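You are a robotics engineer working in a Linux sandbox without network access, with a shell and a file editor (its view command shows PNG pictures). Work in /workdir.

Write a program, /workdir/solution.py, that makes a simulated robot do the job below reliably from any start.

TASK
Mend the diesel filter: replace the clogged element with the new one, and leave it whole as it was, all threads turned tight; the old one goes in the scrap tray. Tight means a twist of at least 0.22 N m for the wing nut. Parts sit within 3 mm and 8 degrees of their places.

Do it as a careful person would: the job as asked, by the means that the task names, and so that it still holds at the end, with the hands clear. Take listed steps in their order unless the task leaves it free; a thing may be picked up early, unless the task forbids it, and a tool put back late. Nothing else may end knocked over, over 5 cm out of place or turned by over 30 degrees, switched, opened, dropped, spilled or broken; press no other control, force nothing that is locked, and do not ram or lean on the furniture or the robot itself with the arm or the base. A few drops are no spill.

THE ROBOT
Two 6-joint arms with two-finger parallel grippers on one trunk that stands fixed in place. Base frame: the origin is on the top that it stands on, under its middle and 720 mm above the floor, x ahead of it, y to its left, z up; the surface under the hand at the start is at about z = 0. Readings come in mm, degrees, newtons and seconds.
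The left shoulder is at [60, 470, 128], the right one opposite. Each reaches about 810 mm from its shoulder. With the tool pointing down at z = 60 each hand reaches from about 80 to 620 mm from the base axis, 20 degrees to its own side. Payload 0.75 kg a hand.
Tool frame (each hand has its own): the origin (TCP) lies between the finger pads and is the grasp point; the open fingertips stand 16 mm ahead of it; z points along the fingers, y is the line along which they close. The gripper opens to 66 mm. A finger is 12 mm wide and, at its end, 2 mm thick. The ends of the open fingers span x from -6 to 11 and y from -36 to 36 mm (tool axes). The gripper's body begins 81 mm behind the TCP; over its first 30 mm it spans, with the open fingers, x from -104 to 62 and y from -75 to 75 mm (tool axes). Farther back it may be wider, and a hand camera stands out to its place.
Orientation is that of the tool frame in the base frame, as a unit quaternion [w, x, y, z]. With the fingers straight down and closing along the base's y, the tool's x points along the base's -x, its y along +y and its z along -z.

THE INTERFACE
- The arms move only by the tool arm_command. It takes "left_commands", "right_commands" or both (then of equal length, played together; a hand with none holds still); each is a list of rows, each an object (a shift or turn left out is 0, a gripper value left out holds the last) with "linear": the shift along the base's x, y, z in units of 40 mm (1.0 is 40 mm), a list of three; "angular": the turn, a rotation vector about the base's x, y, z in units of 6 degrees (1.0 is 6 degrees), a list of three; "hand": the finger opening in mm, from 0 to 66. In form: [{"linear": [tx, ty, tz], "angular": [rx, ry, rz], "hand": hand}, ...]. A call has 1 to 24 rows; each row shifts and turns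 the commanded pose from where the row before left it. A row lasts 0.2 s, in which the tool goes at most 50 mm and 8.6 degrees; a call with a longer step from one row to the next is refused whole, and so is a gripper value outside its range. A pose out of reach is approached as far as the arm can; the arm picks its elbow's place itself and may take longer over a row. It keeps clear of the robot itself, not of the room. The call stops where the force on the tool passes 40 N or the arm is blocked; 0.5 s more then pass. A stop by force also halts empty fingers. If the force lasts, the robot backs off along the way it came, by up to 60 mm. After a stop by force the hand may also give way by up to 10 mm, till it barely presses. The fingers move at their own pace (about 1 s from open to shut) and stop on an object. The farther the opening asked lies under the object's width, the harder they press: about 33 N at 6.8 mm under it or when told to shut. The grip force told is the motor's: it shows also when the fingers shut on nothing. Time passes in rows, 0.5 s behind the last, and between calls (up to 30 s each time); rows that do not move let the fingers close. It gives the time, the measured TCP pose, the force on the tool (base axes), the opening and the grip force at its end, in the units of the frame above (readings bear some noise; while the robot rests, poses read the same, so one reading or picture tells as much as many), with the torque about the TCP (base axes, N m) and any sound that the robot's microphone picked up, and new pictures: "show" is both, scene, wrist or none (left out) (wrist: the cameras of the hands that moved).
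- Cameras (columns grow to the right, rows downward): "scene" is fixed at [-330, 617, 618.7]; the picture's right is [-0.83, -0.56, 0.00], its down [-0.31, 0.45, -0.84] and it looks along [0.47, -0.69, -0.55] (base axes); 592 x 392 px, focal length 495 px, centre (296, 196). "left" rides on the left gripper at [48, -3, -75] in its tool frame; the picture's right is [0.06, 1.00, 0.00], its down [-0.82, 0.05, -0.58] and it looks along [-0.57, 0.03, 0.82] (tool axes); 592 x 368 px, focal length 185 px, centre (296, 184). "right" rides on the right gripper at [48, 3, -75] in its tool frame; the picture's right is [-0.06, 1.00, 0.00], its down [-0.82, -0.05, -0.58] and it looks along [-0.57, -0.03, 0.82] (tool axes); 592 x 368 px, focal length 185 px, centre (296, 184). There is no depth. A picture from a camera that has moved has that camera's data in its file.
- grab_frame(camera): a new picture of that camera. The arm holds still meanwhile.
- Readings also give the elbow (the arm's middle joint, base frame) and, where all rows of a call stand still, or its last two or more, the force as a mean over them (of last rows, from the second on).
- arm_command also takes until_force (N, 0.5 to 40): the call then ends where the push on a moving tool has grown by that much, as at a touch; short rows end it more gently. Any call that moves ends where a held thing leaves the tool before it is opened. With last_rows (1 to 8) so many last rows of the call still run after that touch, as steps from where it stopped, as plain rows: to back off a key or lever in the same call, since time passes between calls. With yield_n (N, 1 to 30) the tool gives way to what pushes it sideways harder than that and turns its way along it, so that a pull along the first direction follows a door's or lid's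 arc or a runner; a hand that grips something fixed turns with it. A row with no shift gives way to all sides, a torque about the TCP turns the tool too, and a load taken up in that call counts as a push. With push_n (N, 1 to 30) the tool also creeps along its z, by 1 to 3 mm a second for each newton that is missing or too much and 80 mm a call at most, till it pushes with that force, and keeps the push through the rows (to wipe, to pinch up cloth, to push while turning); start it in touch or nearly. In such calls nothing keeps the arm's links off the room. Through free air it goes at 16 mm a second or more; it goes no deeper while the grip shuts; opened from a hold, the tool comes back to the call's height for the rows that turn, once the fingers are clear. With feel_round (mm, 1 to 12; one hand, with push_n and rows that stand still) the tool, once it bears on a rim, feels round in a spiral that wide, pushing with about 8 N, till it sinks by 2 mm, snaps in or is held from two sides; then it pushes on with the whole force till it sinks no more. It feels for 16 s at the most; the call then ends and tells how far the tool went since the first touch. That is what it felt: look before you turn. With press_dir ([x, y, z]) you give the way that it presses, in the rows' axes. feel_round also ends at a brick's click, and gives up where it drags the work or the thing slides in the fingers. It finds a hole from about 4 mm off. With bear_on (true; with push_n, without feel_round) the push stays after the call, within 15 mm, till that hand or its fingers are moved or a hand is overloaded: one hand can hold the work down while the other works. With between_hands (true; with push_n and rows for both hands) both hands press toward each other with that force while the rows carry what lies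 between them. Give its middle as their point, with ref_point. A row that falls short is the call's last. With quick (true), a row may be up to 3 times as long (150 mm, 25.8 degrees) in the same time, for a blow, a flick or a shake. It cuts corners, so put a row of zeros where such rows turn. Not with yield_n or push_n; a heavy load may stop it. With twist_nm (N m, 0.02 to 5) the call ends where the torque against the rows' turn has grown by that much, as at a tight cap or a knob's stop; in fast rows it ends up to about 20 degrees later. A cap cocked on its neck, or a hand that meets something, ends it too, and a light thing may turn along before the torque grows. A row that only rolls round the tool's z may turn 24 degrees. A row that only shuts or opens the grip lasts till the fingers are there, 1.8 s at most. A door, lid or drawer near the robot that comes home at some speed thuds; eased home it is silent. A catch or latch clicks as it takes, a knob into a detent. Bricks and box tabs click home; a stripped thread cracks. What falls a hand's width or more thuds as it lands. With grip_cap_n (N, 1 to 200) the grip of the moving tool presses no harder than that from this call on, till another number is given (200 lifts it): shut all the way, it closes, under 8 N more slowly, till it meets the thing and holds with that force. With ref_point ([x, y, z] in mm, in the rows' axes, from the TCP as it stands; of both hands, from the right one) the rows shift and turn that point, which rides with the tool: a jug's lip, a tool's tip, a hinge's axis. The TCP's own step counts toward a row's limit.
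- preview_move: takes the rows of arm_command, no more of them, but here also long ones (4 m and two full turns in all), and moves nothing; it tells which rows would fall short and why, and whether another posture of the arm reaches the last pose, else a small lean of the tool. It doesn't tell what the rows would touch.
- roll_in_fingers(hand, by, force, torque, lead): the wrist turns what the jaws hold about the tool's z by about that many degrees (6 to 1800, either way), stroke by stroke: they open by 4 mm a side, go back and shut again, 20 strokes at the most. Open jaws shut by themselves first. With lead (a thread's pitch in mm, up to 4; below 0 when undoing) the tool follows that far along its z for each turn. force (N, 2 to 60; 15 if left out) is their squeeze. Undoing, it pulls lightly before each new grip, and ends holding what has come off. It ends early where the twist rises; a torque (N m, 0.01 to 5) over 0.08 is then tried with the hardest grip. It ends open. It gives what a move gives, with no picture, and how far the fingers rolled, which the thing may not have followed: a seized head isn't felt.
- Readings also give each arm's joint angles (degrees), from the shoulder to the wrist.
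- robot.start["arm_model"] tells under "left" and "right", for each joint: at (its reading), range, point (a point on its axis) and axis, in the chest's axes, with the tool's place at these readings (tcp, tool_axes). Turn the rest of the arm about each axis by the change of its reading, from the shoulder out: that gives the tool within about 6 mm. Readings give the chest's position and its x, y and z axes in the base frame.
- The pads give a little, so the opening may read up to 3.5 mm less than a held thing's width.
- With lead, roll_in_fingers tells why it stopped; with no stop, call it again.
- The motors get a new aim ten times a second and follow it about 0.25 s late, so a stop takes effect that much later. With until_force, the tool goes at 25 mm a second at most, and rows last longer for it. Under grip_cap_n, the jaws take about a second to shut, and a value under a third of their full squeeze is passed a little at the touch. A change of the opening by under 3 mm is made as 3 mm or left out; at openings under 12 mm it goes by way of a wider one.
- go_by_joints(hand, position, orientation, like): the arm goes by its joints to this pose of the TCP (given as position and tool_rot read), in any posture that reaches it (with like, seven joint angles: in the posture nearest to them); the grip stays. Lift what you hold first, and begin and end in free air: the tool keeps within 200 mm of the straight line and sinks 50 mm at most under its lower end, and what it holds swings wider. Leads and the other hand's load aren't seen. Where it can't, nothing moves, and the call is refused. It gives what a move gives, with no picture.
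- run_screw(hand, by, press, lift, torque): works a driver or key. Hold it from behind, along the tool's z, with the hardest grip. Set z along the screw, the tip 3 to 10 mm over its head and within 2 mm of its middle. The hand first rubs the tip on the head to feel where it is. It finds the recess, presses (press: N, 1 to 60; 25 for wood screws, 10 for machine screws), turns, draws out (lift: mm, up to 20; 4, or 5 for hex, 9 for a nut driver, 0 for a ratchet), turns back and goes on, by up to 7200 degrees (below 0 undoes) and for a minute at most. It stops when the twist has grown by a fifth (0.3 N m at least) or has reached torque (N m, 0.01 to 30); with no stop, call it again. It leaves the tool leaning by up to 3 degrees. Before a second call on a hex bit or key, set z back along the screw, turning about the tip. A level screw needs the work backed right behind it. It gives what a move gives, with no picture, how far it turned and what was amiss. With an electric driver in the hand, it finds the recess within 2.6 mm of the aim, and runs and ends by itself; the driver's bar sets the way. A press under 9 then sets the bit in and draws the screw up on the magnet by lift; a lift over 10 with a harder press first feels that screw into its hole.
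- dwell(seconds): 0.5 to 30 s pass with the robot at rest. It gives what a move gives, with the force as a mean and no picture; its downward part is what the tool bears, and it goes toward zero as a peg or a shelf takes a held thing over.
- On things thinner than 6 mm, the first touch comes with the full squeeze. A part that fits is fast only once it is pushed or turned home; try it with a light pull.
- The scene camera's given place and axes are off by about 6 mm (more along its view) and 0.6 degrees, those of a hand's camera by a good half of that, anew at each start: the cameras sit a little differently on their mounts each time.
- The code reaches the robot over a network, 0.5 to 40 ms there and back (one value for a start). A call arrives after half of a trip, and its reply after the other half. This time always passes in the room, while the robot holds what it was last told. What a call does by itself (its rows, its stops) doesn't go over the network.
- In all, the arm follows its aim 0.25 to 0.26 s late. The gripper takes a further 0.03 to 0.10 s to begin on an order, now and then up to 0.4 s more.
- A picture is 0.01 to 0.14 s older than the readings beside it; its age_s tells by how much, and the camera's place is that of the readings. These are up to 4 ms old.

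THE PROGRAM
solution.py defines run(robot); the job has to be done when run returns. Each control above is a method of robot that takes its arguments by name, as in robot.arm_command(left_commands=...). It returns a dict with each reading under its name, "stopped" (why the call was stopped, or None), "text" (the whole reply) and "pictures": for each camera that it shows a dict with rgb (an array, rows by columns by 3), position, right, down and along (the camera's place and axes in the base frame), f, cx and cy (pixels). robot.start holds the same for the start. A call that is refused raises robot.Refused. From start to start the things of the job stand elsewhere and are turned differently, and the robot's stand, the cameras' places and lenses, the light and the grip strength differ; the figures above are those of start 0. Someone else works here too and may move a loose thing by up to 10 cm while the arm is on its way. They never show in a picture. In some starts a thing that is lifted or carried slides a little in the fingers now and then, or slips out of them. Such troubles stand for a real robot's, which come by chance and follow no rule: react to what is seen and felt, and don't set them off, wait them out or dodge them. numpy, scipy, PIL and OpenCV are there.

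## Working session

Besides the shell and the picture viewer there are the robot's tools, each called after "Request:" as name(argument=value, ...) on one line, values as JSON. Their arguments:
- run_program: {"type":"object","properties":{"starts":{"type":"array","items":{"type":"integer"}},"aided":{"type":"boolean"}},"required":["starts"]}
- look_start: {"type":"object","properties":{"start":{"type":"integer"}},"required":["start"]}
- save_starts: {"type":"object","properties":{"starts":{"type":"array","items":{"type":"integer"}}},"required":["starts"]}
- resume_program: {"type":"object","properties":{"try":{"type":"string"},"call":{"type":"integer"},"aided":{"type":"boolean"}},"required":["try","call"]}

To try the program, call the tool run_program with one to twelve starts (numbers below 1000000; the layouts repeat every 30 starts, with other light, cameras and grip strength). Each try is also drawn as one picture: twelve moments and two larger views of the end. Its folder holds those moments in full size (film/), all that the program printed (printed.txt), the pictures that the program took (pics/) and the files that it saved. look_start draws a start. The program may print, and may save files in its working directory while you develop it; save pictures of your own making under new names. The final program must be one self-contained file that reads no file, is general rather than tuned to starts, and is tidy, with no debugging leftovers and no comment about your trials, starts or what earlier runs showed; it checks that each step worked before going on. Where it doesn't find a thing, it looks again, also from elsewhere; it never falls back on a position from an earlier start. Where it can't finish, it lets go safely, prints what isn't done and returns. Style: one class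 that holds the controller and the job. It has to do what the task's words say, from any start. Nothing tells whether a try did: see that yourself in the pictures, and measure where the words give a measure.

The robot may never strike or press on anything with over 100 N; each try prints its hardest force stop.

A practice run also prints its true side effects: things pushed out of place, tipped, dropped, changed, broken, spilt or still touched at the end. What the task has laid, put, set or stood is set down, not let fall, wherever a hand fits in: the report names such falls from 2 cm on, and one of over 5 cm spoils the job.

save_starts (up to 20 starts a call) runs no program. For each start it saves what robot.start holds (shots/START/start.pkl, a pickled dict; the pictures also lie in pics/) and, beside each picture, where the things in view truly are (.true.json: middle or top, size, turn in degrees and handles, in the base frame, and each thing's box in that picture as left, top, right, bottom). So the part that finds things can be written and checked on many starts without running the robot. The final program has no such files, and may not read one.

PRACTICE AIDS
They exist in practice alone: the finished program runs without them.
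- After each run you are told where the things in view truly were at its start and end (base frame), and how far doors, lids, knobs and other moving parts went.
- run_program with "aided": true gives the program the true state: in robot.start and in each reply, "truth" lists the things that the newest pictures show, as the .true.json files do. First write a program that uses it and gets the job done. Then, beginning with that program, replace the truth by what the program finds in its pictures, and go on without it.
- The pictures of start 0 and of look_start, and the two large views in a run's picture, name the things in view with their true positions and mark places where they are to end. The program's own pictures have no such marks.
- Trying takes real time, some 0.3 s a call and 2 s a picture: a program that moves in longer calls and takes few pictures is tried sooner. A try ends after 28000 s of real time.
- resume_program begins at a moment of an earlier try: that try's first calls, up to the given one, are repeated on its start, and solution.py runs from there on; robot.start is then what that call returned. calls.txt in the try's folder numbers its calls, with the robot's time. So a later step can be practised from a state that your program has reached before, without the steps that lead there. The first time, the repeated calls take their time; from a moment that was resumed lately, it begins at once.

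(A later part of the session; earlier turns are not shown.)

```bash
cd /workdir; sed -n 1,330p src/60_job.py
```

```text
    # ------------------------------------------------------------------ handling

    def stand_by(self, hand):
        """Put a hand out of the other's way."""
        end = np.array([235, SIDE[hand] * 335, 295]), DOWN
        if self.ground is None:
            return self.move(hand, *end, step=35)
        self.rise(hand, TRAVEL + 15)
        self.follow(hand, self.route(hand, end))

    def travel(self, hand, place, rot, opening=None):
        """Up to where the hand and its load clear everything, and across to a place."""
        if self.active not in (None, hand):
            self.stand_by(self.active)
        self.active, load = hand, self.arms[hand].load
        z = TRAVEL if load is None else self.carry_height(load)
        self.rise(hand, z)
        self.take_aim(hand)
        self.follow(hand, self.route(hand, (np.r_[place[:2], z], rot)), opening=opening)

    def look_round(self, hand, place, z=np.inf):
        """Views of a place from several sides, from the travelling height or as far down toward z as there is room."""
        views, heading, load = [], self.heading(hand, place), self.arms[hand].load
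        for offset in (-110, 0, 110):
            rot = pointing_down(heading + offset)
            position = np.r_[place[:2], TRAVEL if load is None else self.carry_height(load)] - 8 * rot[:, 0]
            for _ in range(30):
                if self.strain(hand, position, rot) > 0 or self.clearance(position, rot, load) < 12:
                    position[:2] += 15 * self.homeward(hand, position)
            self.travel(hand, position, rot, 66 if load is None else None)
            while position[2] - 12 > z and self.clearance(position - 12 * UP, rot) > 12:
                position[2] -= 12
            self.move(hand, position, rot, step=20)
            views.append(self.look(hand))
        return views

    def find_stud(self, hand):
        """Measure the stud's place afresh from above it, following the filter if it has moved; gives the view."""
        rot = self.arms[hand].goal[1]
        for least_share in (0.5, 0.35, 0.35):
            view = self.look(hand)
            if self.arms[hand].load is not None:
                self.check_hold(hand, view)
            stud, share = self.fit_stud([view], self.stud)
            if share >= least_share:
                self.stud = stud
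                return view
            self.stud = self.spot_filter(self.look_round(hand, self.stud), self.stud, 120)[0]
            self.travel(hand, self.stud, rot)
        raise Trouble('the filter does not show')

    def find_tray(self, hand):
        """Check the scrap tray's place from above it, and look round if it has moved; tells whether it has."""
        views, before = [self.look(hand)], self.tray.middle
        for _ in range(3):
            tray, likeness = self.spot_tray(views, before - 220, (440, 440))
            moved = np.linalg.norm(tray.middle - before) > 12
            if likeness > 0.37 and (len(views) > 1 or not moved):
                self.tray = tray
                return moved
            views += self.look_round(hand, tray.middle if likeness > 0.37 else before)
        raise Trouble('the scrap tray does not show')

    def adopt(self, part, views, pose):
        """Take the pose at which the views show a loose part as its own."""
        part.foot, part.axis = pose.foot, pose.axis
        if pose.axis[2] > 0.5:
            part.foot = self.fit_part(part, views, pose.foot)
            if part.name == 'wing nut':
                part.yaw = self.wing_direction(views, part.foot)[0] - 90

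    def sight(self, hand, part, rot):
        """Look at a loose part from just above it: it has to stand upright where it is thought to be."""
        self.move(hand, part.foot + (part.height + 55) * UP, rot, step=15)
        views = [self.look(hand)]
        pose = self.spot_pose(part, views, part.foot, 7, [part.foot[2]])
        if pose.odds < 1 or pose.axis[2] < 0.5:
            raise Mishap('the %s does not stand where it should' % part.name)
        self.adopt(part, views, pose)

    def doubt(self, part, pose):
        """Odds against a pose: the first survey already showed the like of a small part there, or grips there failed."""
        before = self.spot_pose(part, self.survey, pose.middle, 2, [pose.level]).odds if part.height < 50 else 0
        return 1.5 * max(0, before - 0.35) + 0.08 * sum(np.linalg.norm(place[:2] - pose.middle) < 25 for place, _ in self.tried)

    def guesses(self, part, views, place):
        """Poses round a place at which far views may show a part, the likeliest first."""
        spots = place + 48 * np.mgrid[-3:4, -3:4].reshape(2, -1).T
        poses = [self.spot_pose(part, views, spot, 24, (0, 9)) for spot in spots]
        poses = [pose for pose in poses if not self.taken(pose.middle, part)]
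        for name, level in (('cover', 124), ('old element', 100), ('new element', 100)):
            if self.parts[name].mounted and part.height < 50 and np.linalg.norm(place - self.stud) < 150:
                poses.append(self.spot_pose(part, views, self.stud, 24, [level]))
                break
        poses = [pose for pose in poses if pose.odds > 0.65]
        for pose in poses:
            pose.odds += 0.25 * (self.on_ground(self.ground.room, pose.middle)[0] > 3) - self.doubt(part, pose)
        return sorted((pose for pose in poses if pose.odds > 0.6), key=lambda pose: -pose.odds)

    def search(self, part):
        """Find a loose part, first round the place where it last was and then all over the table."""
        last, checked, best = part.foot[:2], [], (0, None, None)
        places = np.array(list(product((40, 190, 340), (-330, -165, 0, 165, 330))))
        for count, place in enumerate([last, *places[np.argsort(np.linalg.norm(places - last, axis=1))]]):
            for guess in self.guesses(part, self.look_round(self.nearer_hand(place), place), place)[:4]:
                if best[0] < 1.2 and all(np.linalg.norm(guess.middle - spot) > 12 for spot in checked):
                    checked.append(guess.middle)
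                    views = self.look_round(self.nearer_hand(guess.middle), guess.middle, guess.level + part.height + 45)
                    pose = self.spot_pose(part, views, guess.middle, 14, [guess.level] if guess.level > 9 else (0, 4, 9, 13))
                    best = max(best, (pose.odds - self.doubt(part, pose), views, pose), key=lambda entry: entry[0])
            if best[0] > max(0.85, 1.1 - 0.04 * count):
                return self.adopt(part, *best[1:])
        raise Trouble('the %s does not show' % part.name)

    def grasp(self, hand, part, rot):
        """Come down round a part and shut the fingers on it."""
        position, grounded = self.grip_position(part, part.foot, part.axis, rot)
        top = part.foot[2] + part.height * part.axis[2] + part.girth * np.hypot(*part.axis[:2])
        self.tried.append((position, rot))
        self.poise(hand, np.r_[position[:2], max(position[2] + 6, top + 22)], rot)
        if grounded and not part.mounted:
            self.sink(hand, position[2] + 5, stride=10)
            if self.sink(hand, position[2] - 6):
                self.relax(hand)
        elif self.sink(hand, position[2], stride=15):
            raise Mishap('the fingers met something beside the %s' % part.name)
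        self.shut_on(hand, part)

    def relax(self, hand):
        """Stop pressing down, but stay where the hand rests."""
        position = self.pose(hand)[0]
        self.move(hand, position + 0.4 * UP, self.arms[hand].goal[1])
        if self.pose(hand)[0][2] > position[2] + 1.2:
            self.sink(hand, position[2] + 0.4)

    def shut_on(self, hand, part):
        self.set_fingers(hand, 0)
        least = part.width if part.axis[2] > 0.5 else min(part.width, 2 * part.girth)
        if not least - 3 < self.width(hand) < part.width + 3:
            raise Mishap('the fingers did not shut on the %s' % part.name)
        position, rot = self.pose(hand)
        part.held_foot, part.held_axis = (part.foot - position) @ rot * [1, 0, 1], part.axis @ rot * [1, 0, 1]
        part.held_width, self.arms[hand].load = self.width(hand), part

    def let_go(self, hand):
        """Stop pressing and open the fingers round the part that they hold."""
        part = self.arms[hand].load
        self.relax(hand)
        part.foot, part.axis, part.fell, self.arms[hand].load = self.held_point(hand), UP, False, None
        self.set_fingers(hand, part.opening)

    def check_hold(self, hand, view):
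        """Measure how the part sits in the fingers; it is a mishap if it has swung far."""
        part = self.arms[hand].load
        lean = upright_lean(part.held_axis)
        if excess_lean(lean):
            return
        angle, shift = self.spot_slide(view, part) if part.height > 50 else (0, 0)
        if abs(angle) > 4 or np.linalg.norm(shift) > 4:
            part.held_foot, part.held_axis = shift + turn('y', angle) @ part.held_foot, turn('y', angle) @ part.held_axis
        foot, axis, share = self.fit_held(view, part)
        if share > 0.45:
            part.held_foot = foot
            if part.height > 50 or axis @ part.held_axis < np.cos(np.radians(3)):
                part.held_axis = axis
        if abs(upright_lean(part.held_axis) - lean) > 8:
            raise Mishap('the %s has swung in the fingers' % part.name)

    def held_pose(self, part, rot, foot, slant=(0, 0)):
        """The tool's pose, near the given axes, that has the held part's foot at a point and its axis up."""
        rot = from_vector(np.degrees(np.cross(rot @ part.held_axis, np.r_[slant, 1]))) @ rot
        return foot - rot @ part.held_foot, rot

    def held_point(self, hand, up=0.0):
        """The point of the held part's axis that lies so far over its foot."""
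        part, (position, rot) = self.arms[hand].load, self.pose(hand)
        return position + rot @ (part.held_foot + up * part.held_axis)

    def lower(self, hand, height, stride=1.0):
        """Lower the held part's foot to a height, or until it rests; tells whether it rests."""
        return self.sink(hand, self.pose(hand)[0][2] - self.held_point(hand)[2] + height, stride)

    def resting_rot(self, part, yaw):
        """The tool's axes that put the held part down: upright if the hand can lean so far, else flat."""
        lean = upright_lean(part.held_axis)
        if excess_lean(lean) > RIGHTS_ITSELF:
            lean -= 90 * np.sign(lean)
        return pointing_down(yaw, np.clip(lean, LEANS[0], LEANS[-1]))

    def set_down(self, hand, place, yaw):
        """Put the held part down on the surface at a place, and see that it stands there."""
        part = self.arms[hand].load
        self.travel(hand, place, self.resting_rot(part, yaw))
        self.check_hold(hand, self.look(hand))
        rot = self.resting_rot(part, yaw)
        aslant = rot @ part.held_axis * [1, 1, 0]
        position = place + part.girth * np.linalg.norm(aslant) * UP - part.height / 2 * aslant - rot @ part.held_foot
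        self.move(hand, position + 25 * UP, rot, step=20)
        if not self.sink(hand, position[2] + 6, stride=10):
            self.sink(hand, position[2] - 14)
        self.let_go(hand)
        part.foot = np.r_[part.foot[:2] + part.height / 2 * aslant[:2], place[2]]
        self.rise(hand, part.foot[2] + part.height + 40)
        self.sight(hand, part, self.eased(hand, position, rot)[1])

    def fetch(self, hand, part):
        """Pick up a part that stands loose, looking for it on the way."""
        rot = self.plan_grip(hand, part)[0]
        self.travel(hand, part.foot, rot, part.opening)
        self.sight(hand, part, rot)
        if part.name == 'wing nut':
            rot = pointing_down(self.yaw(hand) + wrap(part.yaw - self.yaw(hand), 180))
        self.grasp(hand, part, rot)

    # ------------------------------------------------------------------ parts on the stud

    def stud_lean(self, hand, part):
        """The lean that a hand needs to hold a part over the stud."""
        return 0.0 if part.name == 'wing nut' else self.lean_for(hand, np.r_[self.stud, self.carry_height(part)])

    def stud_rot(self, hand, lean):
        return pointing_down(self.heading(hand, self.stud), lean)

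    def inspect(self, hand, part):
        """Look whether a part is on the stud; tells whether it also is down on its seat."""
        self.travel(hand, self.stud, self.stud_rot(hand, self.lean_for(hand, np.r_[self.stud, TRAVEL])))
        views = [self.find_stud(hand)]
        foot, likeness = self.spot_part(part, views, np.r_[self.stud, part.seat], 4)
        part.mounted = likeness > part.stands
        if part.mounted and part.name == 'cover':
            height = self.fit_part(part, views, foot, rise=4)[2]
            foot[2] = height if height > part.seat + 4 else part.seat
        if part.mounted:
            part.foot, part.axis = foot, UP
        return part.mounted and foot[2] == part.seat

    def take_off(self, hand, part):
        """Take hold of a part that is on the stud."""
        rot = self.stud_rot(hand, self.stud_lean(hand, part))
        self.travel(hand, self.stud, rot, part.opening)
        self.find_stud(hand)
        part.foot = np.r_[self.stud, part.foot[2]]
        self.grasp(hand, part, rot)

    def find_tip(self, hand, rot):
        """Bring the held part's hole onto the stud's tip, feeling for it in a spiral."""
        part = self.arms[hand].load
        self.travel(hand, self.stud, rot)
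        self.find_stud(hand)
        if part.gate < STUD_TOP:
            self.poise(hand, *self.held_pose(part, rot, np.r_[self.stud, STUD_TOP + 4]), within=1.0)
            if self.lower(hand, part.gate + 14, stride=20):
                raise Mishap('the %s does not go over the element' % part.name)
        for offset in SPIRAL[:14]:
            self.poise(hand, *self.held_pose(part, rot, np.r_[self.stud + offset, part.gate + 5]), drop=5)
            if not self.lower(hand, part.gate - 6) or part.name == 'wing nut':
                return
            self.check_hold(hand, self.look(hand))
            if self.held_point(hand)[2] > part.gate + 4:
                break
            self.rise(hand, self.pose(hand)[0][2] + 6)
        raise Mishap('the %s does not go over the stud' % part.name)

    def slide_home(self, hand, rot):
        """Lower a part that is on the stud to its seat; where it catches, swing its other end in a spiral."""
        part, hole = self.arms[hand].load, STUD_TOP - self.arms[hand].load.gate
        xy = self.held_point(hand, hole)[:2]
        for offset in SPIRAL[1:12]:
            if not self.lower(hand, part.seat + 10, stride=12):
                self.lower(hand, part.seat - 8)
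            if self.held_point(hand)[2] > part.seat + 3.5:
                self.check_hold(hand, self.look(hand))
            height = self.held_point(hand)[2]
            if height < part.seat + 3.5:
                return
            self.rise(hand, self.pose(hand)[0][2] + 4)
            slant = offset / part.height * (part.height > 50)
            foot = np.r_[xy - hole * slant + 0.5 * offset * (part.height < 50), height + 3]
            self.poise(hand, *self.held_pose(part, rot, foot, slant), drop=2, within=0.6)
        raise Mishap('the %s does not go down to its seat' % part.name)

    # ------------------------------------------------------------------ the wing nut

    def nut_yaws(self, hand):
        """The half turn in which the gripper's long side stays away from the mast."""
        return -SIDE[hand] * 10 - 90, -SIDE[hand] * 10 + 90

    def reach_nut(self, hand, least_yaw):
        """Bring the open hand over the nut on the stud; gives the yaw, from the least one on, that takes its wings."""
        nut, (low, high), views = self.parts['wing nut'], self.nut_yaws(hand), []
        for yaw in (low + 15, high - 15):
            self.travel(hand, self.stud, pointing_down(yaw), nut.opening)
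            views.append(self.find_stud(hand))
        nut.foot[:2] = self.stud
        yaw = least_yaw + (self.wing_direction(views, nut.foot)[0] - 90 - least_yaw) % 180
        self.travel(hand, self.stud, pointing_down(yaw))
        return yaw

    def grip_nut(self, hand, yaw):
        """Take the nut on the stud by the ends of its wings, near a yaw; gives the yaw."""
        nut = self.parts['wing nut']
        self.arms[hand].load = None
        self.set_fingers(hand, nut.opening)
        if abs(yaw - self.yaw(hand)) > 5:
            self.roll(hand, yaw - self.yaw(hand))
        view = self.find_stud(hand)
        nut.foot[:2] = self.stud
        heading, clearness = self.wing_direction([view], nut.foot)
        error = wrap(heading - 90 - yaw, 180)
        if clearness > 0.3 and abs(error) > 25:
            raise Mishap('the wing nut has not turned with the fingers')
        if clearness > 0.3 and abs(error) > 6:
            yaw += error
            self.roll(hand, error)
        self.poise(hand, nut.foot + nut.grip * UP, pointing_down(yaw), drop=5, within=0.5)
        self.shut_on(hand, nut)
        return yaw

    def turn_nut(self, hand, angle):
        climb = angle / 360 * PITCH
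        self.roll(hand, angle, climb)
        self.parts['wing nut'].foot[2] += climb

    def nut_is_free(self, hand):
        """Pull lightly: a nut that is off its thread comes up."""
        position, rot = self.pose(hand)
        self.move(hand, position + 2 * UP, rot, step=1.0)
        for _ in range(6):
            if self.now[hand + '_force'][2] < -7:
                break
```

```bash
cd /workdir; sed -n 331,600p src/60_job.py; cat dev/log.py dev/exp_slip.py dev/off.py
```

```text
            if self.pose(hand)[0][2] > position[2] + 3.5:
                return True
            self.glide(hand, 1.2 * UP)
        self.move(hand, position, rot, step=1.5)
        return False

    def twist(self, hand):
        """Torque against a clockwise turn, the wrist's own friction included."""
        return self.now[hand + '_ft_torque'][2]

    def unscrew_nut(self, hand):
        """Turn the nut off its thread, half a turn at a time; it ends in the fingers."""
        nut, (low, high) = self.parts['wing nut'], self.nut_yaws(hand)
        yaw = self.reach_nut(hand, low - 20)
        for _ in range(14):
            self.turn_nut(hand, high - self.grip_nut(hand, yaw))
            yaw = self.yaw(hand) - 180
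            if nut.foot[2] > nut.seat + 5.1 and self.nut_is_free(hand):
                return
        raise Trouble('the wing nut does not come off')

    def start_nut(self, hand):
        """Set the nut on the stud and turn it till a light pull shows that it has taken the thread."""
        nut = self.parts['wing nut']
        self.fetch(hand, nut)
        for _ in range(4):
            self.find_tip(hand, pointing_down(self.nut_yaws(hand)[1]))
            self.roll(hand, -180)
            if not self.nut_is_free(hand):
                nut.foot, nut.mounted = np.r_[self.stud, nut.gate - 0.5], True
                return
        raise Mishap('the wing nut does not take the thread')

    def tighten_nut(self, hand, yaw):
        """Turn the nut down, in ever smaller steps as the twist grows, until it is tight."""
        nut, low = self.parts['wing nut'], self.nut_yaws(hand)[0]
        friction, twist = [], 0.0
        for _ in range(14):
            left, slipping = self.grip_nut(hand, yaw) - low, False
            while left > 1 and not slipping:
                running = nut.foot[2] > nut.seat + 1.7 and twist < 0.1
                angle = min(left, 45 if running else np.clip((TIGHTEN_TO - twist) / 0.025, 2.5, 10))
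                self.turn_nut(hand, -angle)
                left -= angle
                reading = self.twist(hand)
                friction += [reading] * int(running)
                twist = max(twist - 0.03, reading - min(0.1, np.median(friction or [0.1])))
                slipping = self.width(hand) < nut.held_width - 0.8
                if twist >= (TIGHT + 0.03 if slipping else TIGHTEN_TO):
                    self.roll(hand, 2)
                    return self.let_go(hand)
            yaw = low + 20 + (self.yaw(hand) - low - 20) % 180
        raise Trouble('the wing nut does not get tight')

    # ------------------------------------------------------------------ the job

    def survey_table(self, lift, twist):
        """Look over the table with both hands, so much higher and turned, and calibrate them by the pictures."""
        for hand, side in SIDE.items():
            for x, y, z, yaw, pitch, roll in ((170, 160, 270, 0, 0, 0), (170, 70, 215, 65, 0, 0), (150, 50, 215, 0, 0, -14),
                                              (170, 70, 215, -65, 0, 0), (60, 210, 240, -120, 0, 0), (110, 280, 215, -170, 0, 0),
                                              (100, 240, 210, 0, 18, 0), (190, 260, 190, -20, 0, 8)):
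                rot = turn('x', side * roll) @ turn('z', side * (yaw + twist)) @ turn('y', pitch) @ DOWN
                try:
                    self.move(hand, [x, side * y, z + lift], rot, step=35)
                except Mishap:
                    self.take_aim(hand)
                self.add_to_survey(self.look(hand))
            self.stand_by(hand)
            self.set_white(hand)
        return self.calibrate()

    def find_things(self):
        """Find the filter, the new element and the scrap tray, and map the room between them."""
        element, corner, size = self.parts['new element'], np.array([-80.0, -420.0]), (450, 840)
        for hand in SIDE:
            self.guess_aim(hand)
            self.stand_by(hand)
            self.take_aim(hand)
        for lift, twist in ((0, 0), (20, 15), (10, -15)):
            misfit = self.survey_table(lift, twist)
            self.stud, filter_likeness = self.spot_filter(self.survey, np.array([190, 0]), 160)
            self.tray, tray_likeness = self.spot_tray(self.survey, corner, size)
            spot, likeness = self.peak(self.likeness(element, self.survey, corner, 1.5, (300, 560), 9), corner, 1.5)
            if misfit < 1 and filter_likeness > 0.5 and tray_likeness > 0.37 and likeness > 0.4:
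                for part in self.parts.values():
                    part.foot = np.r_[self.stud, part.seat] if part.mounted else np.r_[spot, 9]
                return self.map_ground()
        raise Trouble('the filter, the new element or the scrap tray does not show')

    def nearer_hand(self, place):
        return min(SIDE, key=lambda hand: np.linalg.norm(place[:2] - self.arms[hand].points[1, :2]))

    def hand_for(self, part):
        """The hand that reaches both a part and the stud with less strain."""
        places = [np.r_[xy, self.carry_height(part)] for xy in (part.foot[:2], self.stud)]
        return min(SIDE, key=lambda hand: sum(max(0, self.stretch(hand, place, DOWN) - 480) ** 2 for place in places))

    def plan_parking(self, part):
        """The hand that takes a part off the filter, and the place and the yaw to stand it at."""
        plans = []
        for hand in SIDE:
            lean = self.lean_for(hand, np.r_[self.stud, self.carry_height(part)])
            if lean == 0 or part.name == 'cover' or hand == self.nearer_hand(self.stud):
                cost, foot, yaw = self.parking_spot(hand, part, self.stud_lean(hand, part))
                cost += 3 * lean + 15 * (hand != self.active) + 40 * (hand != self.nearer_hand(self.stud))
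                plans.append((cost, hand, foot, yaw))
        cost, *plan = min(plans, key=lambda plan: plan[0])
        if np.isinf(cost):
            raise Trouble('there is no room for the %s' % part.name)
        return plan

    def get(self, hand, part):
        """Take a part from the stud or from where it stands, and lift it clear."""
        if not part.mounted:
            self.fetch(hand, part)
        elif part.name == 'wing nut':
            self.unscrew_nut(hand)
        else:
            self.take_off(hand, part)
        part.mounted = False
        self.rise(hand, self.carry_height(part), step=8)

    def strip(self, part):
        """Take a part off the filter and stand it on the table."""
        if part.mounted:
            hand, place, yaw = self.plan_parking(part)
            self.get(hand, part)
            self.set_down(hand, place, yaw)

    def scrap(self, part):
        """Stand the old element in the middle of the scrap tray."""
        hand = self.nearer_hand(self.tray.middle)
        if part.mounted or part.fell or self.tray_depth(part.foot[:2]) < part.radius:
            self.get(hand, part)
            for _ in range(3):
                place = np.r_[self.tray.middle, 4]
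                yaw = self.best_yaw(hand, part, place, upright_lean(part.held_axis))[0]
                self.travel(hand, place, self.resting_rot(part, yaw))
                if not self.find_tray(hand):
                    break
            self.set_down(hand, place, yaw)
        self.travel(hand, part.foot, pointing_down(self.best_yaw(hand, part, part.foot, 0)[0]))
        self.find_tray(hand)
        if self.tray_depth(part.foot[:2]) < part.radius:
            raise Mishap('the old element is not in the scrap tray')

    def mount(self, part):
        """Put a part on the stud, down on its seat."""
        if part.mounted and part.foot[2] == part.seat and not part.fell:
            return
        hand = self.hand_for(part)
        self.get(hand, part)
        rot = self.stud_rot(hand, upright_lean(part.held_axis))
        self.find_tip(hand, rot)
        self.slide_home(hand, rot)
        self.let_go(hand)
        if not self.inspect(hand, part):
            raise Mishap('the %s is not on its seat' % part.name)

    def fasten(self, nut):
        """Screw the wing nut on, tight."""
        hand = self.hand_for(nut)
        if nut.mounted:
            yaw = self.reach_nut(hand, self.nut_yaws(hand)[0] + 20)
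        else:
            self.start_nut(hand)
            yaw = self.yaw(hand) + 180
        self.tighten_nut(hand, yaw)
        if not self.inspect(hand, nut):
            raise Mishap('the wing nut is not on its seat')

    def empty_hand(self, hand):
        """Put whatever a hand holds on the table; a part that is on the stud stays there."""
        part = self.arms[hand].load
        if part is None:
            self.set_fingers(hand, min(66, self.width(hand) + 15))
        elif part.mounted:
            self.let_go(hand)
        else:
            lean = upright_lean(part.held_axis)
            if excess_lean(lean) > RIGHTS_ITSELF:
                lean = -lean  # it will lie, and needs room for the slanted grip that stands it up
            _, foot, yaw = self.parking_spot(hand, part, np.clip(lean, LEANS[0], LEANS[-1]))
            if foot is None:
                raise Trouble('there is no room for the %s' % part.name)
            self.set_down(hand, foot, yaw)

    def handy(self, part):
        """Whether a loose part stands clear of the filter, where the hand that needs it can take it at ease."""
        clear = np.linalg.norm(part.foot[:2] - self.stud) > (100 if part.height > 50 else 45)
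        return clear and part.axis[2] > 0.5 and self.plan_grip(self.hand_for(part), part)[1] < 300

    def rescue(self, part):
        """Take a part that lies, or stands awkwardly, to a free spot of the table."""
        cost, hand, rot, part.foot, part.axis = self.plan_rescue(part)
        if cost > 1200:
            raise Trouble('no hand can get at the %s' % part.name)
        self.travel(hand, self.grip_position(part, part.foot, part.axis, rot)[0], rot, part.opening)
        self.grasp(hand, part, rot)
        self.rise(hand, self.carry_height(part), step=8)
        self.empty_hand(hand)

    def recover(self, part):
        """After a mishap: put down a part that is still held, or find where it has got to and stand it up."""
        hand = self.active
        if self.arms[hand].load is not None:
            return self.empty_hand(hand)
        self.set_fingers(hand, part.opening)
        if part.mounted or np.linalg.norm(part.foot[:2] - self.stud) < 30:
            was_mounted, height = part.mounted, part.foot[2]
            self.inspect(hand, part)
            if part.mounted and part.name == 'wing nut':
                part.foot[2] = height if was_mounted else part.gate
        if not part.mounted:
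            self.search(part)
            if not self.handy(part):
                self.rescue(part)

    def persist(self, step, part):
        """Do a step, and take it up again after each mishap."""
        self.tried = []
        for attempt in range(14):
            try:
                if attempt:
                    self.recover(part)
                return step(part)
            except Mishap as mishap:
                print('Trying again: %s.' % mishap)
        raise Trouble('the %s could not be handled' % part.name)

    def withdraw(self):
        """End with the fingers empty and the hands clear of the work."""
        for _ in range(3):
            try:
                if self.active is not None:
                    self.empty_hand(self.active)
                    self.stand_by(self.active)
                return
            except Trouble as trouble:
                print('While withdrawing: %s.' % trouble)

    def run(self):
        steps = [(self.strip, name, 'take off the ' + name) for name in ('wing nut', 'washer', 'cover', 'spring')]
        steps += [(self.scrap, 'old element', 'put the old element in the scrap tray')]
        steps += [(self.mount, name, 'put on the ' + name) for name in ('new element', 'spring', 'cover', 'washer')]
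        steps += [(self.fasten, 'wing nut', 'screw the wing nut tight')]
        try:
            self.find_things()
            while steps:
                self.persist(steps[0][0], self.parts[steps[0][1]])
                steps.pop(0)
            print('The filter is mended and the old element is in the scrap tray.')
        except Exception as trouble:
            print('Stopped: %s. Not done: %s.' % (trouble, '; '.join(words for _, _, words in steps)))
        self.withdraw()


def run(robot):
    FilterJob(robot).run()
import sys, pickle, traceback, time
np.set_printoptions(precision=2, suppress=True, linewidth=200)
LOG = open('out.txt', 'w')
def P(*a): print(*a, file=LOG, flush=True)
def short(a):
    if isinstance(a, Record): return getattr(a, 'name', 'view' if hasattr(a, 'rgb') else str(a.__dict__))
    if isinstance(a, np.ndarray): return 'R' if a.shape == (3, 3) else str(a)
    if isinstance(a, (float, np.floating)): return '%.2f' % a
    if isinstance(a, (list, tuple)): return '(' + ', '.join(short(b) for b in a[:6]) + ')'
    return str(a)
_print = print
def print(*a, **kw):
    _print(*a, **kw)
    if 'file' not in kw:
        P('PRINT', *a)
        if str(a[0]).startswith('Stopped'): P(traceback.format_exc())
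class Counted:
    def __init__(s, r): s.r = r; s.start = r.start; s.Refused = r.Refused; s.n = 0; s.truth = None; s.trace = []
    def __getattr__(s, k):
        f = getattr(s.r, k)
        def g(**kw):
            s.n += 1; t0 = time.time(); o = f(**kw)
            s.trace.append(dict({a: b for a, b in o.items() if a not in ('pictures', 'text', 'truth')}, n=s.n, tool=k, real=time.time() - t0, rows=len(kw.get('left_commands') or kw.get('right_commands') or []), aims={h: a.aim for h, a in s.job.arms.items()}, stack=list(s.job.names)))
            if o.get('truth'): s.truth = o['truth']
            extra = [l for l in o['text'].split('\n') if ': ' not in l[:45] or 'sound' in l or 'heard' in l]
            extra = [l for l in extra if l.strip() and 'joints allow' not in l and l != 'taken' and 'picture' not in l and '.png' not in l]
            if extra: P('      !! call', s.n, extra)
            return o
        return g
class Dev(FilterJob):
    depth = 0
    def look(s, hand):
        s.robot.truth = None
        v = FilterJob.look(s, hand); load = s.arms[hand].load
        v.truth = {t['name']: t for t in s.robot.truth or []}; v.call = s.robot.n; v.stack = list(s.names); v.stud = s.stud
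        v.load = load and (load.name, load.held_foot.copy(), load.held_axis.copy()); v.feet = {p.name: (None if p.foot is None else p.foot.copy(), p.mounted) for p in s.parts.values()}
        s.views.append(v)
        if load:
            t = v.truth.get({'washer': 'copper washer', 'cover': 'filter cover', 'old element': 'clogged element'}.get(load.name, load.name)) or next((t for n, t in v.truth.items() if load.name.split()[0] in n), None)
            if t and 'foot_top_z' in t: P(' ' * 2 * s.depth + 'HELD %s thought %.1f true %.1f tilt %s' % (load.name, s.held_point(hand)[2], t['foot_top_z'][0], t['tilt']))
        if s.stud is not None:
            P(' ' * 2 * s.depth + 'view %d call %d tcp' % (len(s.views) - 1, s.robot.n), v.tcp, '|', '; '.join('%s %s y%d t%d' % (n.split()[-1] if 'element' not in n else n[:3], [int(a) for a in t['centre']], t['yaw'], t['tilt']) for n, t in v.truth.items() if 'centre' in t and any(k in n for k in ('filter head', 'element', 'cover', 'washer', 'wing', 'spring'))))
        return v
    def recover(s, part):
        return FilterJob.recover(s, part)
    def twist(s, hand):
        t = FilterJob.twist(s, hand); q = s.fine_joints(hand); a = s.inverse(hand, *s.arms[hand].aim, q)
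        P(' ' * 2 * s.depth + 'twist %.2f lag %.2f yaw %.1f w %.1f' % (t, (q - a)[5], s.yaw(hand), s.width(hand)), s.now[hand + '_ft_torque'][2]); return t
    def snapshot(s, name):
        d = {k: v for k, v in s.__dict__.items() if k not in ('robot', 'views', 'survey', 'matches', 'now')}
        s.snaps[name] = pickle.dumps({k: v for k, v in d.items() if k != 'snaps' and (k != 'ground')})
    def guesses(s, part, views, place):
        g = FilterJob.guesses(s, part, views, place)
        P(' ' * 2 * s.depth + 'guesses', '; '.join('%.2f %s L%d %s' % (p.odds, p.middle.round(), p.level, 'up' if p.axis[2] > .5 else 'lies') for p in g[:5])); return g
    def spot_pose(s, part, views, around, reach, levels):
        p = FilterJob.spot_pose(s, part, views, around, reach, levels)
        if 3 < reach < 20: P(' ' * 2 * s.depth + 'pose %.2f %s L%d axis %s' % (p.odds, p.middle.round(1), p.level, p.axis))
        return p
def logged(name):
    f = getattr(Dev, name)
    def g(s, *a, **kw):
        pad = ' ' * 2 * s.depth; big = name in BIG
        if big: P(pad + '> %s %s [call %d, %.0f s]' % (name, short(a), s.robot.n, s.now['time_s'])); s.depth += 1; s.names.append(name + short(a))
        if name in SNAP: s.snapshot(s.robot.n)
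        n0 = s.robot.n
        try: r = f(s, *a, **kw)
        finally:
            if big: s.depth -= 1; s.names.pop()
        tail = ''
        if a and isinstance(a[0], str) and a[0] in SIDE and not big:
            h = a[0]; p = s.pose(h)[0]; tail = '| n%d at %s F %s w %.1f g %.0f' % (s.robot.n - n0, p, s.now[h + '_force'], s.width(h), s.now[h + '_gripper_force'])
            if name == 'poise': tail += ' miss %s' % (p - a[1])
        if not big or r is not None and name != 'look_round': P(pad + '%s %s -> %s %s' % (name, short([b for b in a if not isinstance(b, list)]) if not big else '', short(r), tail))
        return r
    setattr(Dev, name, g)
BIG = 'survey_table find_things strip scrap mount unscrew_nut start_nut tighten_nut fetch find_tip slide_home fasten set_down take_off grasp grip_nut recover search inspect look_round withdraw find_tray empty_hand rescue'.split()
SNAP = 'strip scrap mount fasten'.split()
for n in BIG + 'poise sink shut_on let_go fit_held fit_stud fit_part spot_tray spot_filter wing_direction nut_is_free plan_parking turn_nut plan_rescue handy spot_slide parking_spot plan_grip'.split():
    if hasattr(FilterJob, n): logged(n)
def finish(j):
    for v in j.views + j.survey:
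        v.tints = {}
        if v.features: v.features.descriptors = None
    d = {k: v for k, v in j.__dict__.items() if k != 'robot'}; d['start'] = j.robot.start; d['trace'] = j.robot.trace
    pickle.dump(d, open('state.pkl', 'wb'))
def run(robot):
    j = Dev(Counted(robot)); j.views = []; j.names = []; j.snaps = {}; j.robot.job = j
    try: j.run()
    except Exception: P(traceback.format_exc()); print(traceback.format_exc()[-300:])
    P('END', j.robot.n, j.now['time_s'])
    finish(j)

class Slippy(Counted):
    """Opens the fingers once in some steps, at a random row of the carry."""
    def arm_command(s, **kw):
        j = s.job; call = Counted.__getattr__(s, 'arm_command')
        (key, rows), = kw.items(); hand = key.split('_')[0]; load = j.arms[hand].load
        step = j.names[0] if j.names else ''
        if load is None or load.mounted or step in s.done or any(n.startswith('recover') for n in j.names) or not any(step.startswith(w) for w in s.wanted):
            return call(**kw)
        if s.left is None: s.left = int(s.rng.integers(3, 36))
        if s.left >= len(rows):
            s.left -= len(rows); return call(**kw)
        k, s.left = s.left, None; s.done.add(step)
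        rows = [dict(r) for r in rows]; rows[k]['hand'] = min(66.0, j.width(hand) + 16)
        o = call(**{key: rows[:k + 1]})
        _print('DROP', step, np.round(o[hand + '_position'])); P('DROP', step, o[hand + '_position'])
        call(**{key: [{'hand': 0.0}]})
        return call(**{key: rows[k + 1:] or [{'hand': 0.0}]})
def run(robot):
    r = Slippy(robot); r.done = set(); r.left = None; r.rng = np.random.default_rng(int(robot.start['left_position'][0] * 10) + SEED)
    steps = ['strip(wing', 'strip(washer', 'strip(cover', 'strip(spring', 'scrap', 'mount(new', 'mount(spring', 'mount(cover', 'mount(washer', 'fasten']
    r.wanted = list(r.rng.choice(steps, COUNT, replace=False))
    j = Dev(r); j.views = []; j.names = []; j.snaps = {}; j.robot.job = j
    try: j.run()
    except Exception: P(traceback.format_exc()); print(traceback.format_exc()[-300:])
    P('END', j.robot.n, j.now['time_s'])
    finish(j)
import sys,glob,pickle,time; sys.path.insert(0,'/workdir/dev')
from vis import tile,save,circle
def source(parts=None):
    fs=sorted(glob.glob('/workdir/src/[0-9]*.py'))
    return ''.join(open(f).read() for f in fs)
exec(compile(source(),'src','exec'))
np.set_printoptions(precision=2, suppress=True, linewidth=170)
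def offline(start):
    j=FilterJob.__new__(FilterJob); j.robot=Record(start=start); j.now=start
    j.arms={h:j.arm_model(h) for h in SIDE}; j.survey=[]; j.matches=[]; j.white={}
    return j
def overlay(j,v,lines,s=2,crop=None,col=(255,0,255),pts=None):
    im=cv2.resize(v.rgb,None,fx=s,fy=s,interpolation=cv2.INTER_CUBIC)
    for L in lines:
        u=(j.project(v,L)+0.5)*s-0.5
        if np.abs(u).max()<1e5: cv2.polylines(im,[np.round(u*16).astype(np.int32)],False,col,1,cv2.LINE_AA,4)
    if pts is not None:
        for p in pts: cv2.circle(im,tuple(np.round(((np.array(p)+.5)*s-.5)*16).astype(int)),16,(0,255,255),-1,cv2.LINE_AA,4)
    if crop is not None:
        c,r=crop; u=((j.project(v,c)+.5)*s).astype(int); r=int(r*s)
        im=cv2.copyMakeBorder(im,r,r,r,r,cv2.BORDER_CONSTANT); u=np.clip(u,0,[im.shape[1]-2*r,im.shape[0]-2*r]); im=im[u[1]:u[1]+2*r,u[0]:u[0]+2*r]
    return im
def scatter(x,y,c=None,size=(300,240),yr=None,title='',mark=None):
    x=np.asarray(x,float); y=np.asarray(y,float); im=np.full((size[1],size[0],3),255,np.uint8)
    xr=(x.min(),x.max()+1e-9); yr=yr or (y.min(),y.max()+1e-9)
    f=lambda a,b:(int(10+(a-xr[0])/(xr[1]-xr[0])*(size[0]-20)),int(size[1]-10-(b-yr[0])/(yr[1]-yr[0])*(size[1]-20)))
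    cv2.line(im,f(xr[0],0),f(xr[1],0),(180,180,180))
    for i in range(len(x)): cv2.circle(im,f(x[i],y[i]),2,c[i] if c is not None else (0,0,0),-1 if mark is None or mark[i] else 1)
    cv2.putText(im,'%s x%.1f..%.1f y%.1f..%.1f'%(title,*xr,*yr),(3,10),0,0.35,(0,0,0)); cv2.rectangle(im,(0,0),(size[0]-1,size[1]-1),(0,0,0))
    return im
def load(path):
    d=pickle.load(open(path,'rb')); j=FilterJob.__new__(FilterJob); j.robot=Record(start=d.pop('start')); j.__dict__.update(d); return j
def grid(im,corner,scale,step=20):
    im=np.ascontiguousarray(im.astype(np.uint8))
    for x in range(int(np.ceil(corner[0]/step))*step,int(corner[0]+im.shape[1]*scale),step):
        u=int((x-corner[0])/scale); cv2.line(im,(u,0),(u,6),(255,255,0)); cv2.putText(im,str(x),(u-10,16),0,0.3,(255,255,0))
    for y in range(int(np.ceil(corner[1]/step))*step,int(corner[1]+im.shape[0]*scale),step):
        u=int((y-corner[1])/scale); cv2.line(im,(0,u),(6,u),(255,255,0)); cv2.putText(im,str(y),(8,u+3),0,0.3,(255,255,0))
    return im
import os
SURV={int(d.split('start')[1]):d+'/state.pkl' for d in glob.glob('/workdir/runs/03[123]_start*') if os.path.exists(d+'/state.pkl')}
def mosaic(j,corner,sc,size,z=0,views=None):
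    import warnings; L=[]
    for v in views or j.survey:
        seen=j.plan(v,j.clear_of_fingers(v),corner,sc,size,z)>250
        f=j.plan(v,v.rgb,corner,sc,size,z).astype(np.float32); f[~seen]=np.nan; L.append(f)
    with warnings.catch_warnings():
        warnings.simplefilter('ignore'); return np.nan_to_num(np.nanmedian(np.array(L),0)).astype(np.uint8)
_load=load
def load(path):
    j=_load(path)
    for v in list(j.survey)+list(getattr(j,'views',[]))+list(getattr(j,'vs',[])): v.tints={}
    if not hasattr(j,'parts'):
        j.parts={n:Record(name=n,foot=None,mounted=n!='new element',hand=None,yaw=0.0) for n,z in PARTS.items()}; j.active=None
    return j
_load2=load
def load(path):
    j=_load2(path)
    for n,p in j.parts.items(): p.__dict__.update(zip(FIGURES,PARTS[n])); p.__dict__.setdefault('axis',UP)
    return j
```

```bash
cd /workdir; grep -n "PRINT\|DROP" runs/041_start90/out.txt | cut -c1-160; echo; grep -n "PRINT\|DROP" runs/041_start91/out.txt | cut -c1-160; echo;  sed -n 384,470p runs/041_start91/out.txt | cut -c1-210 | sed -E 's/ +/ /g'
```

```text
124:DROP strip(wing nut) [234.5, 195.2, 154.0]
125:PRINT Trying again: the wing nut has left the fingers.
162:DROP strip(washer) [175.5, 109.9, 187.6]
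163:PRINT Trying again: the washer has left the fingers.
248:DROP strip(spring) [154.4, 65.6, 180.4]
249:PRINT Trying again: the spring has left the fingers.
284:DROP scrap(old element) [119.4, -209.8, 215.4]
285:PRINT Trying again: the old element has left the fingers.
341:DROP mount(new element) [93.8, 305.5, 115.0]
342:PRINT Trying again: the new element has left the fingers.
409:PRINT Trying again: the spring is not on its seat.
779:PRINT The filter is mended and the old element is in the scrap tray.

124:DROP strip(wing nut) [249.5, -222.3, 153.2]
125:PRINT Trying again: the wing nut has left the fingers.
160:PRINT Trying again: the wing nut does not stand where it should.
190:PRINT Trying again: the wing nut has shifted in the fingers.
202:PRINT Trying again: the wing nut does not stand where it should.
237:DROP strip(washer) [224.0, -200.4, 188.8]
238:PRINT Trying again: the washer has left the fingers.
280:DROP strip(cover) [225.2, -52.3, 232.1]
281:PRINT Trying again: the cover has left the fingers.
389:PRINT Trying again: the spring does not stand where it should.
463:PRINT Trying again: the spring does not go over the stud.
512:DROP mount(cover) [256.6, -342.4, 89.6]
543:DROP mount(washer) [189.6, -254.2, 54.3]
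544:PRINT Trying again: the washer has left the fingers.
798:PRINT The filter is mended and the old element is in the scrap tray.

> mount (spring) [call 662, 951 s]
 > fetch (right, spring) [call 662, 951 s]
 plan_grip (right, spring) -> (R, 64.25) | n0 at [ 236.62 -335.32 296.6 ] F [-0.4, 0.1, 0.0] w 62.2 g 0
 view 75 call 669 tcp [ 93.7 -116.81 73.31] | head [221, -50, 72] y-93 t0; new [221, -50, 70] y12 t0; spring [4, -105, 10] y-76 t0; cover [254, -340, 47] y-134 t0; washer [186, -250, 2] y-47 t180; nut [2
 pose 0.49 [ 91.8 -121.1] L0 axis [0. 0. 1.]
PRINT Trying again: the spring does not stand where it should.
> recover (spring) [call 669, 963 s]
 > search (spring) [call 670, 964 s]
 > look_round (right, [ 92.5 -118.27]) [call 670, 964 s]
 view 76 call 676 tcp [ 100.49 -122.83 188.9 ] | head [221, -50, 72] y-93 t0; new [221, -50, 70] y12 t0; spring [4, -105, 10] y-76 t0; cover [254, -340, 47] y-134 t0; washer [186, -250, 2] y-47 t180; nut 
 view 77 call 682 tcp [ 94. -110.1 188.63] | head [221, -50, 72] y-93 t0; new [221, -50, 70] y12 t0; spring [4, -105, 10] y-76 t0; cover [254, -340, 47] y-134 t0; washer [186, -250, 2] y-47 t180; nut 
 view 78 call 688 tcp [ 84.37 -119.21 190.63] | head [221, -50, 72] y-93 t0; new [221, -50, 70] y12 t0; spring [4, -105, 10] y-76 t0; cover [254, -340, 47] y-134 t0; washer [186, -250, 2] y-47 t180; nut 
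 pose 0.16 [ -28.9 -181.2] L0 axis [-0.21 0.98 0. ]
 pose 0.19 [ 3. -259.] L9 axis [-0.95 0.31 0. ]
 pose 0.31 [ 0.7 -233.9] L0 axis [0. 0. 1.]
 pose 0.16 [ -26.1 -183.6] L0 axis [0.98 0.21 0. ]
 pose 0.12 [ 3.7 -104.8] L0 axis [-0.95 0.31 0. ]
 pose 0.20 [-24.7 -51.6] L9 axis [0.21 0.98 0. ]
 pose 0.33 [ 38.4 -285.6] L9 axis [0.98 0.21 0. ]
 pose 0.35 [ 51.5 -196.8] L0 axis [0. 0. 1.]
 pose 0.55 [ 66.5 -188.5] L9 axis [-0.87 0.5 0. ]
 pose 0.20 [ 21.9 -103.4] L9 axis [0.5 0.87 0. ]
 pose 0.65 [65.3 46.5] L0 axis [1. 0. 0.]
 pose 0.24 [ 94.4 -290.8] L9 axis [0.31 0.95 0. ]
 pose 0.17 [ 79.9 -229. ] L0 axis [0. 0. 1.]
 pose 0.77 [ 72.2 -185.2] L9 axis [0. 0. 1.]
 pose 0.60 [67.9 45.1] L0 axis [1. 0. 0.]
 pose 1.31 [ 127.2 -276.8] L0 axis [0.21 0.98 0. ]
 pose 0.49 [ 169.2 -217.8] L9 axis [0. 0. 1.]
 pose 0.42 [ 167.3 -115. ] L0 axis [0.98 0.21 0. ]
 pose 0.74 [165.1 -41.9] L9 axis [1. 0. 0.]
 pose 0.51 [165.1 21.7] L9 axis [-0.99 0.1 0. ]
 pose 0.49 [ 169.6 -217.8] L9 axis [0. 0. 1.]
 pose 0.09 [ 211.4 -181.5] L0 axis [-0.98 0.21 0. ]
 pose 0.32 [200.6 -91.9] L9 axis [0.5 0.87 0. ]
 pose 1.37 [180.1 -43. ] L0 axis [0. 0. 1.]
 pose 1.32 [182.1 -30.1] L0 axis [0. 1. 0.]
 pose 0.63 [184.7 29.5] L0 axis [0. 1. 0.]
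 pose 0.19 [ 240.7 -285.6] L0 axis [-0.91 0.41 0. ]
 pose 0.12 [ 213.4 -178.9] L0 axis [0. 0. 1.]
 pose 0.62 [ 222.3 -104.1] L9 axis [1. 0. 0.]
 pose 0.47 [211.5 -7.4] L0 axis [-0.41 0.91 0. ]
 pose 0.28 [236. 50.7] L9 axis [-0.95 0.31 0. ]
 guesses 1.84 [ 93. -290.] L9 up; 1.72 [ 5. -104.] L0 up; 1.27 [ 241. -287.] L0 up; 1.22 [237. 50.] L9 up; 1.19 [ 210. -180.] L0 up
 > look_round (right, [ 93.2 -289.57], 73) [call 688, 988 s]
 view 79 call 694 tcp [ 100.2 -294.03 94.69] | head [221, -50, 72] y-93 t0; new [221, -50, 70] y12 t0; spring [4, -105, 10] y-76 t0; cover [254, -340, 47] y-134 t0; washer [186, -250, 2] y-47 t180; nut 
 view 80 call 700 tcp [ 95.15 -281.73 82.37] | head [221, -50, 72] y-93 t0; new [221, -50, 70] y12 t0; spring [4, -105, 10] y-76 t0; cover [254, -340, 47] y-134 t0; washer [186, -250, 2] y-47 t180; nut 
 view 81 call 706 tcp [ 84.18 -289.58 94.19] | head [221, -50, 72] y-93 t0; new [221, -50, 70] y12 t0; spring [4, -105, 10] y-76 t0; cover [254, -340, 47] y-134 t0; washer [186, -250, 2] y-47 t180; nut 
 pose 0.55 [ 99.2 -289.6] L0 axis [0.31 0.95 0. ]
 pose 0.54 [ 100.4 -288.4] L0 axis [0.1 0.99 0. ]
 > look_round (right, [ 4.9 -103.57], 64) [call 706, 1044 s]
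 view 82 call 713 tcp [ 24.29 -115.05 69.29] | head [221, -50, 72] y-93 t0; new [221, -50, 70] y12 t0; spring [4, -105, 10] y-76 t0; cover [254, -340, 47] y-134 t0; washer [186, -250, 2] y-47 t180; nut 
 view 83 call 719 tcp [ 98.23 -169.8 68.79] | head [221, -50, 72] y-93 t0; new [221, -50, 70] y12 t0; spring [4, -105, 10] y-76 t0; cover [254, -340, 47] y-134 t0; washer [186, -250, 2] y-47 t180; nut 
 view 84 call 725 tcp [ 10.36 -114.67 93.37] | head [221, -50, 72] y-93 t0; new [221, -50, 70] y12 t0; spring [4, -105, 10] y-76 t0; cover [254, -340, 47] y-134 t0; washer [186, -250, 2] y-47 t180; nut 
 pose 1.94 [ 7. -102.9] L4 axis [0. 0. 1.]
 pose 0.13 [ 5.8 -104.1] L4 axis [-0.99 0.1 0. ]
 fit_part (spring, [ 7. -102.87 4. ]) -> [ 8.54 -104.28 4. ] 
 plan_grip (right, spring) -> (R, 182.98) | n0 at [ 10.36 -114.67 93.37] F [0.0, 1.4, 2.9] w 65.9 g 0
 handy (spring) -> True 
> mount (spring) [call 725, 1080 s]
 > fetch (right, spring) [call 725, 1080 s]
 plan_grip (right, spring) -> (R, 182.98) | n0 at [ 10.36 -114.67 93.37] F [0.0, 1.4, 2.9] w 65.9 g 0
 view 85 call 732 tcp [ 10.57 -103.24 77.33] | head [221, -50, 72] y-93 t0; new [221, -50, 70] y12 t0; spring [4, -105, 10] y-76 t0; cover [254, -340, 47] y-134 t0; washer [186, -250, 2] y-47 t180; nut [2
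 pose 2.00 [ 6.4 -104.3] L4 axis [0. 0. 1.]
 fit_part (spring, [ 6.44 -104.28 4. ]) -> [ 6.77 -105.99 4. ] 
 > grasp (right, spring, R) [call 732, 1097 s]
 poise (right, [ 6.77 -105.99 45. ], R) -> None | n10 at [ 7.34 -106.85 44.97] F [0.4, 1.0, 2.3] w 34.0 g 0 miss [ 0.57 -0.86 -0.03]
 sink (right, 25.00) -> False | n2 at [ 6.08 -106.29 24.6 ] F [0.6, 1.1, 2.6] w 34.0 g 0
 shut_on (right, spring) -> None | n1 at [ 5.91 -106.61 24.21] F [-0.8, 0.9, 4.6] w 14.4 g 29
 > find_tip (right, R) [call 746, 1116 s]
 HELD spring thought 168.2 true 163.0 tilt 1
 view 86 call 750 tcp [222.5 -45.26 188.38] | head [221, -50, 72] y-93 t0; new [221, -50, 70] y12 t0; spring [223, -43, 173] y-61 t1; cover [254, -340, 47] y-134 t0; washer [186, -250, 2] y-47 t180; nut [25
 fit_held (view, spring) -> ([-0.72 0.04 20.25], [-0. 0. -1.], 0.28) 
 fit_stud ([222.52 -45.06]) -> ([222.84 -46.22], 1.00) 
 poise (right, [222.48 -47.17 168.21], R) -> None | n6 at [222.48 -47.3 170.2 ] F [3.1, 4.2, 1.6] w 14.1 g 29 miss [ 0. -0.13 2. ]
 sink (right, 157.20, 1.00) -> True | n3 at [222.42 -46.62 168.15] F [1.4, 2.2, 9.6] w 14.1 g 29
 HELD spring thought 148.0 true 143.0 tilt 0
 view 87 call 761 tcp [222.42 -46.62 168.15] | head [221, -50, 72] y-93 t0; new [221, -50, 70] y12 t0; spring [223, -44, 153] y-60 t0; cover [254, -340, 47] y-134 t0; washer [186, -250, 2] y-47 t180; nut [25
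 fit_held (view, spring) -> ([-1.27 0.03 20.43], [ 0.01 0. -1. ], 0.40) 
PRINT Trying again: the spring does not go over the stud.
> recover (spring) [call 761, 1131 s]
 > empty_hand (right) [call 761, 1131 s]
 parking_spot (right, spring, 0.21) -> (133.87, [ 92. -120. 0.], 84.76) | n0 at [222.42 -46.62 168.15] F [1.2, 3.1, 9.5] w 14.1 g 29
 > set_down (right, [ 92. -120. 0.], 84.76) [call 761, 1131 s]
 HELD spring thought 170.8 true 166.0 tilt 1
 view 88 call 766 tcp [ 92.07 -118.54 191.04] | head [221, -50, 72] y-93 t0; new [221, -50, 70] y12 t0; spring [91, -115, 176] y-43 t1; cover [254, -340, 47] y-134 t0; washer [186, -250, 2] y-47 t180; nu
 fit_held (view, spring) -> ([-3.59 0.17 20.59], [ 0.03 0. -1. ], 0.48) 
```

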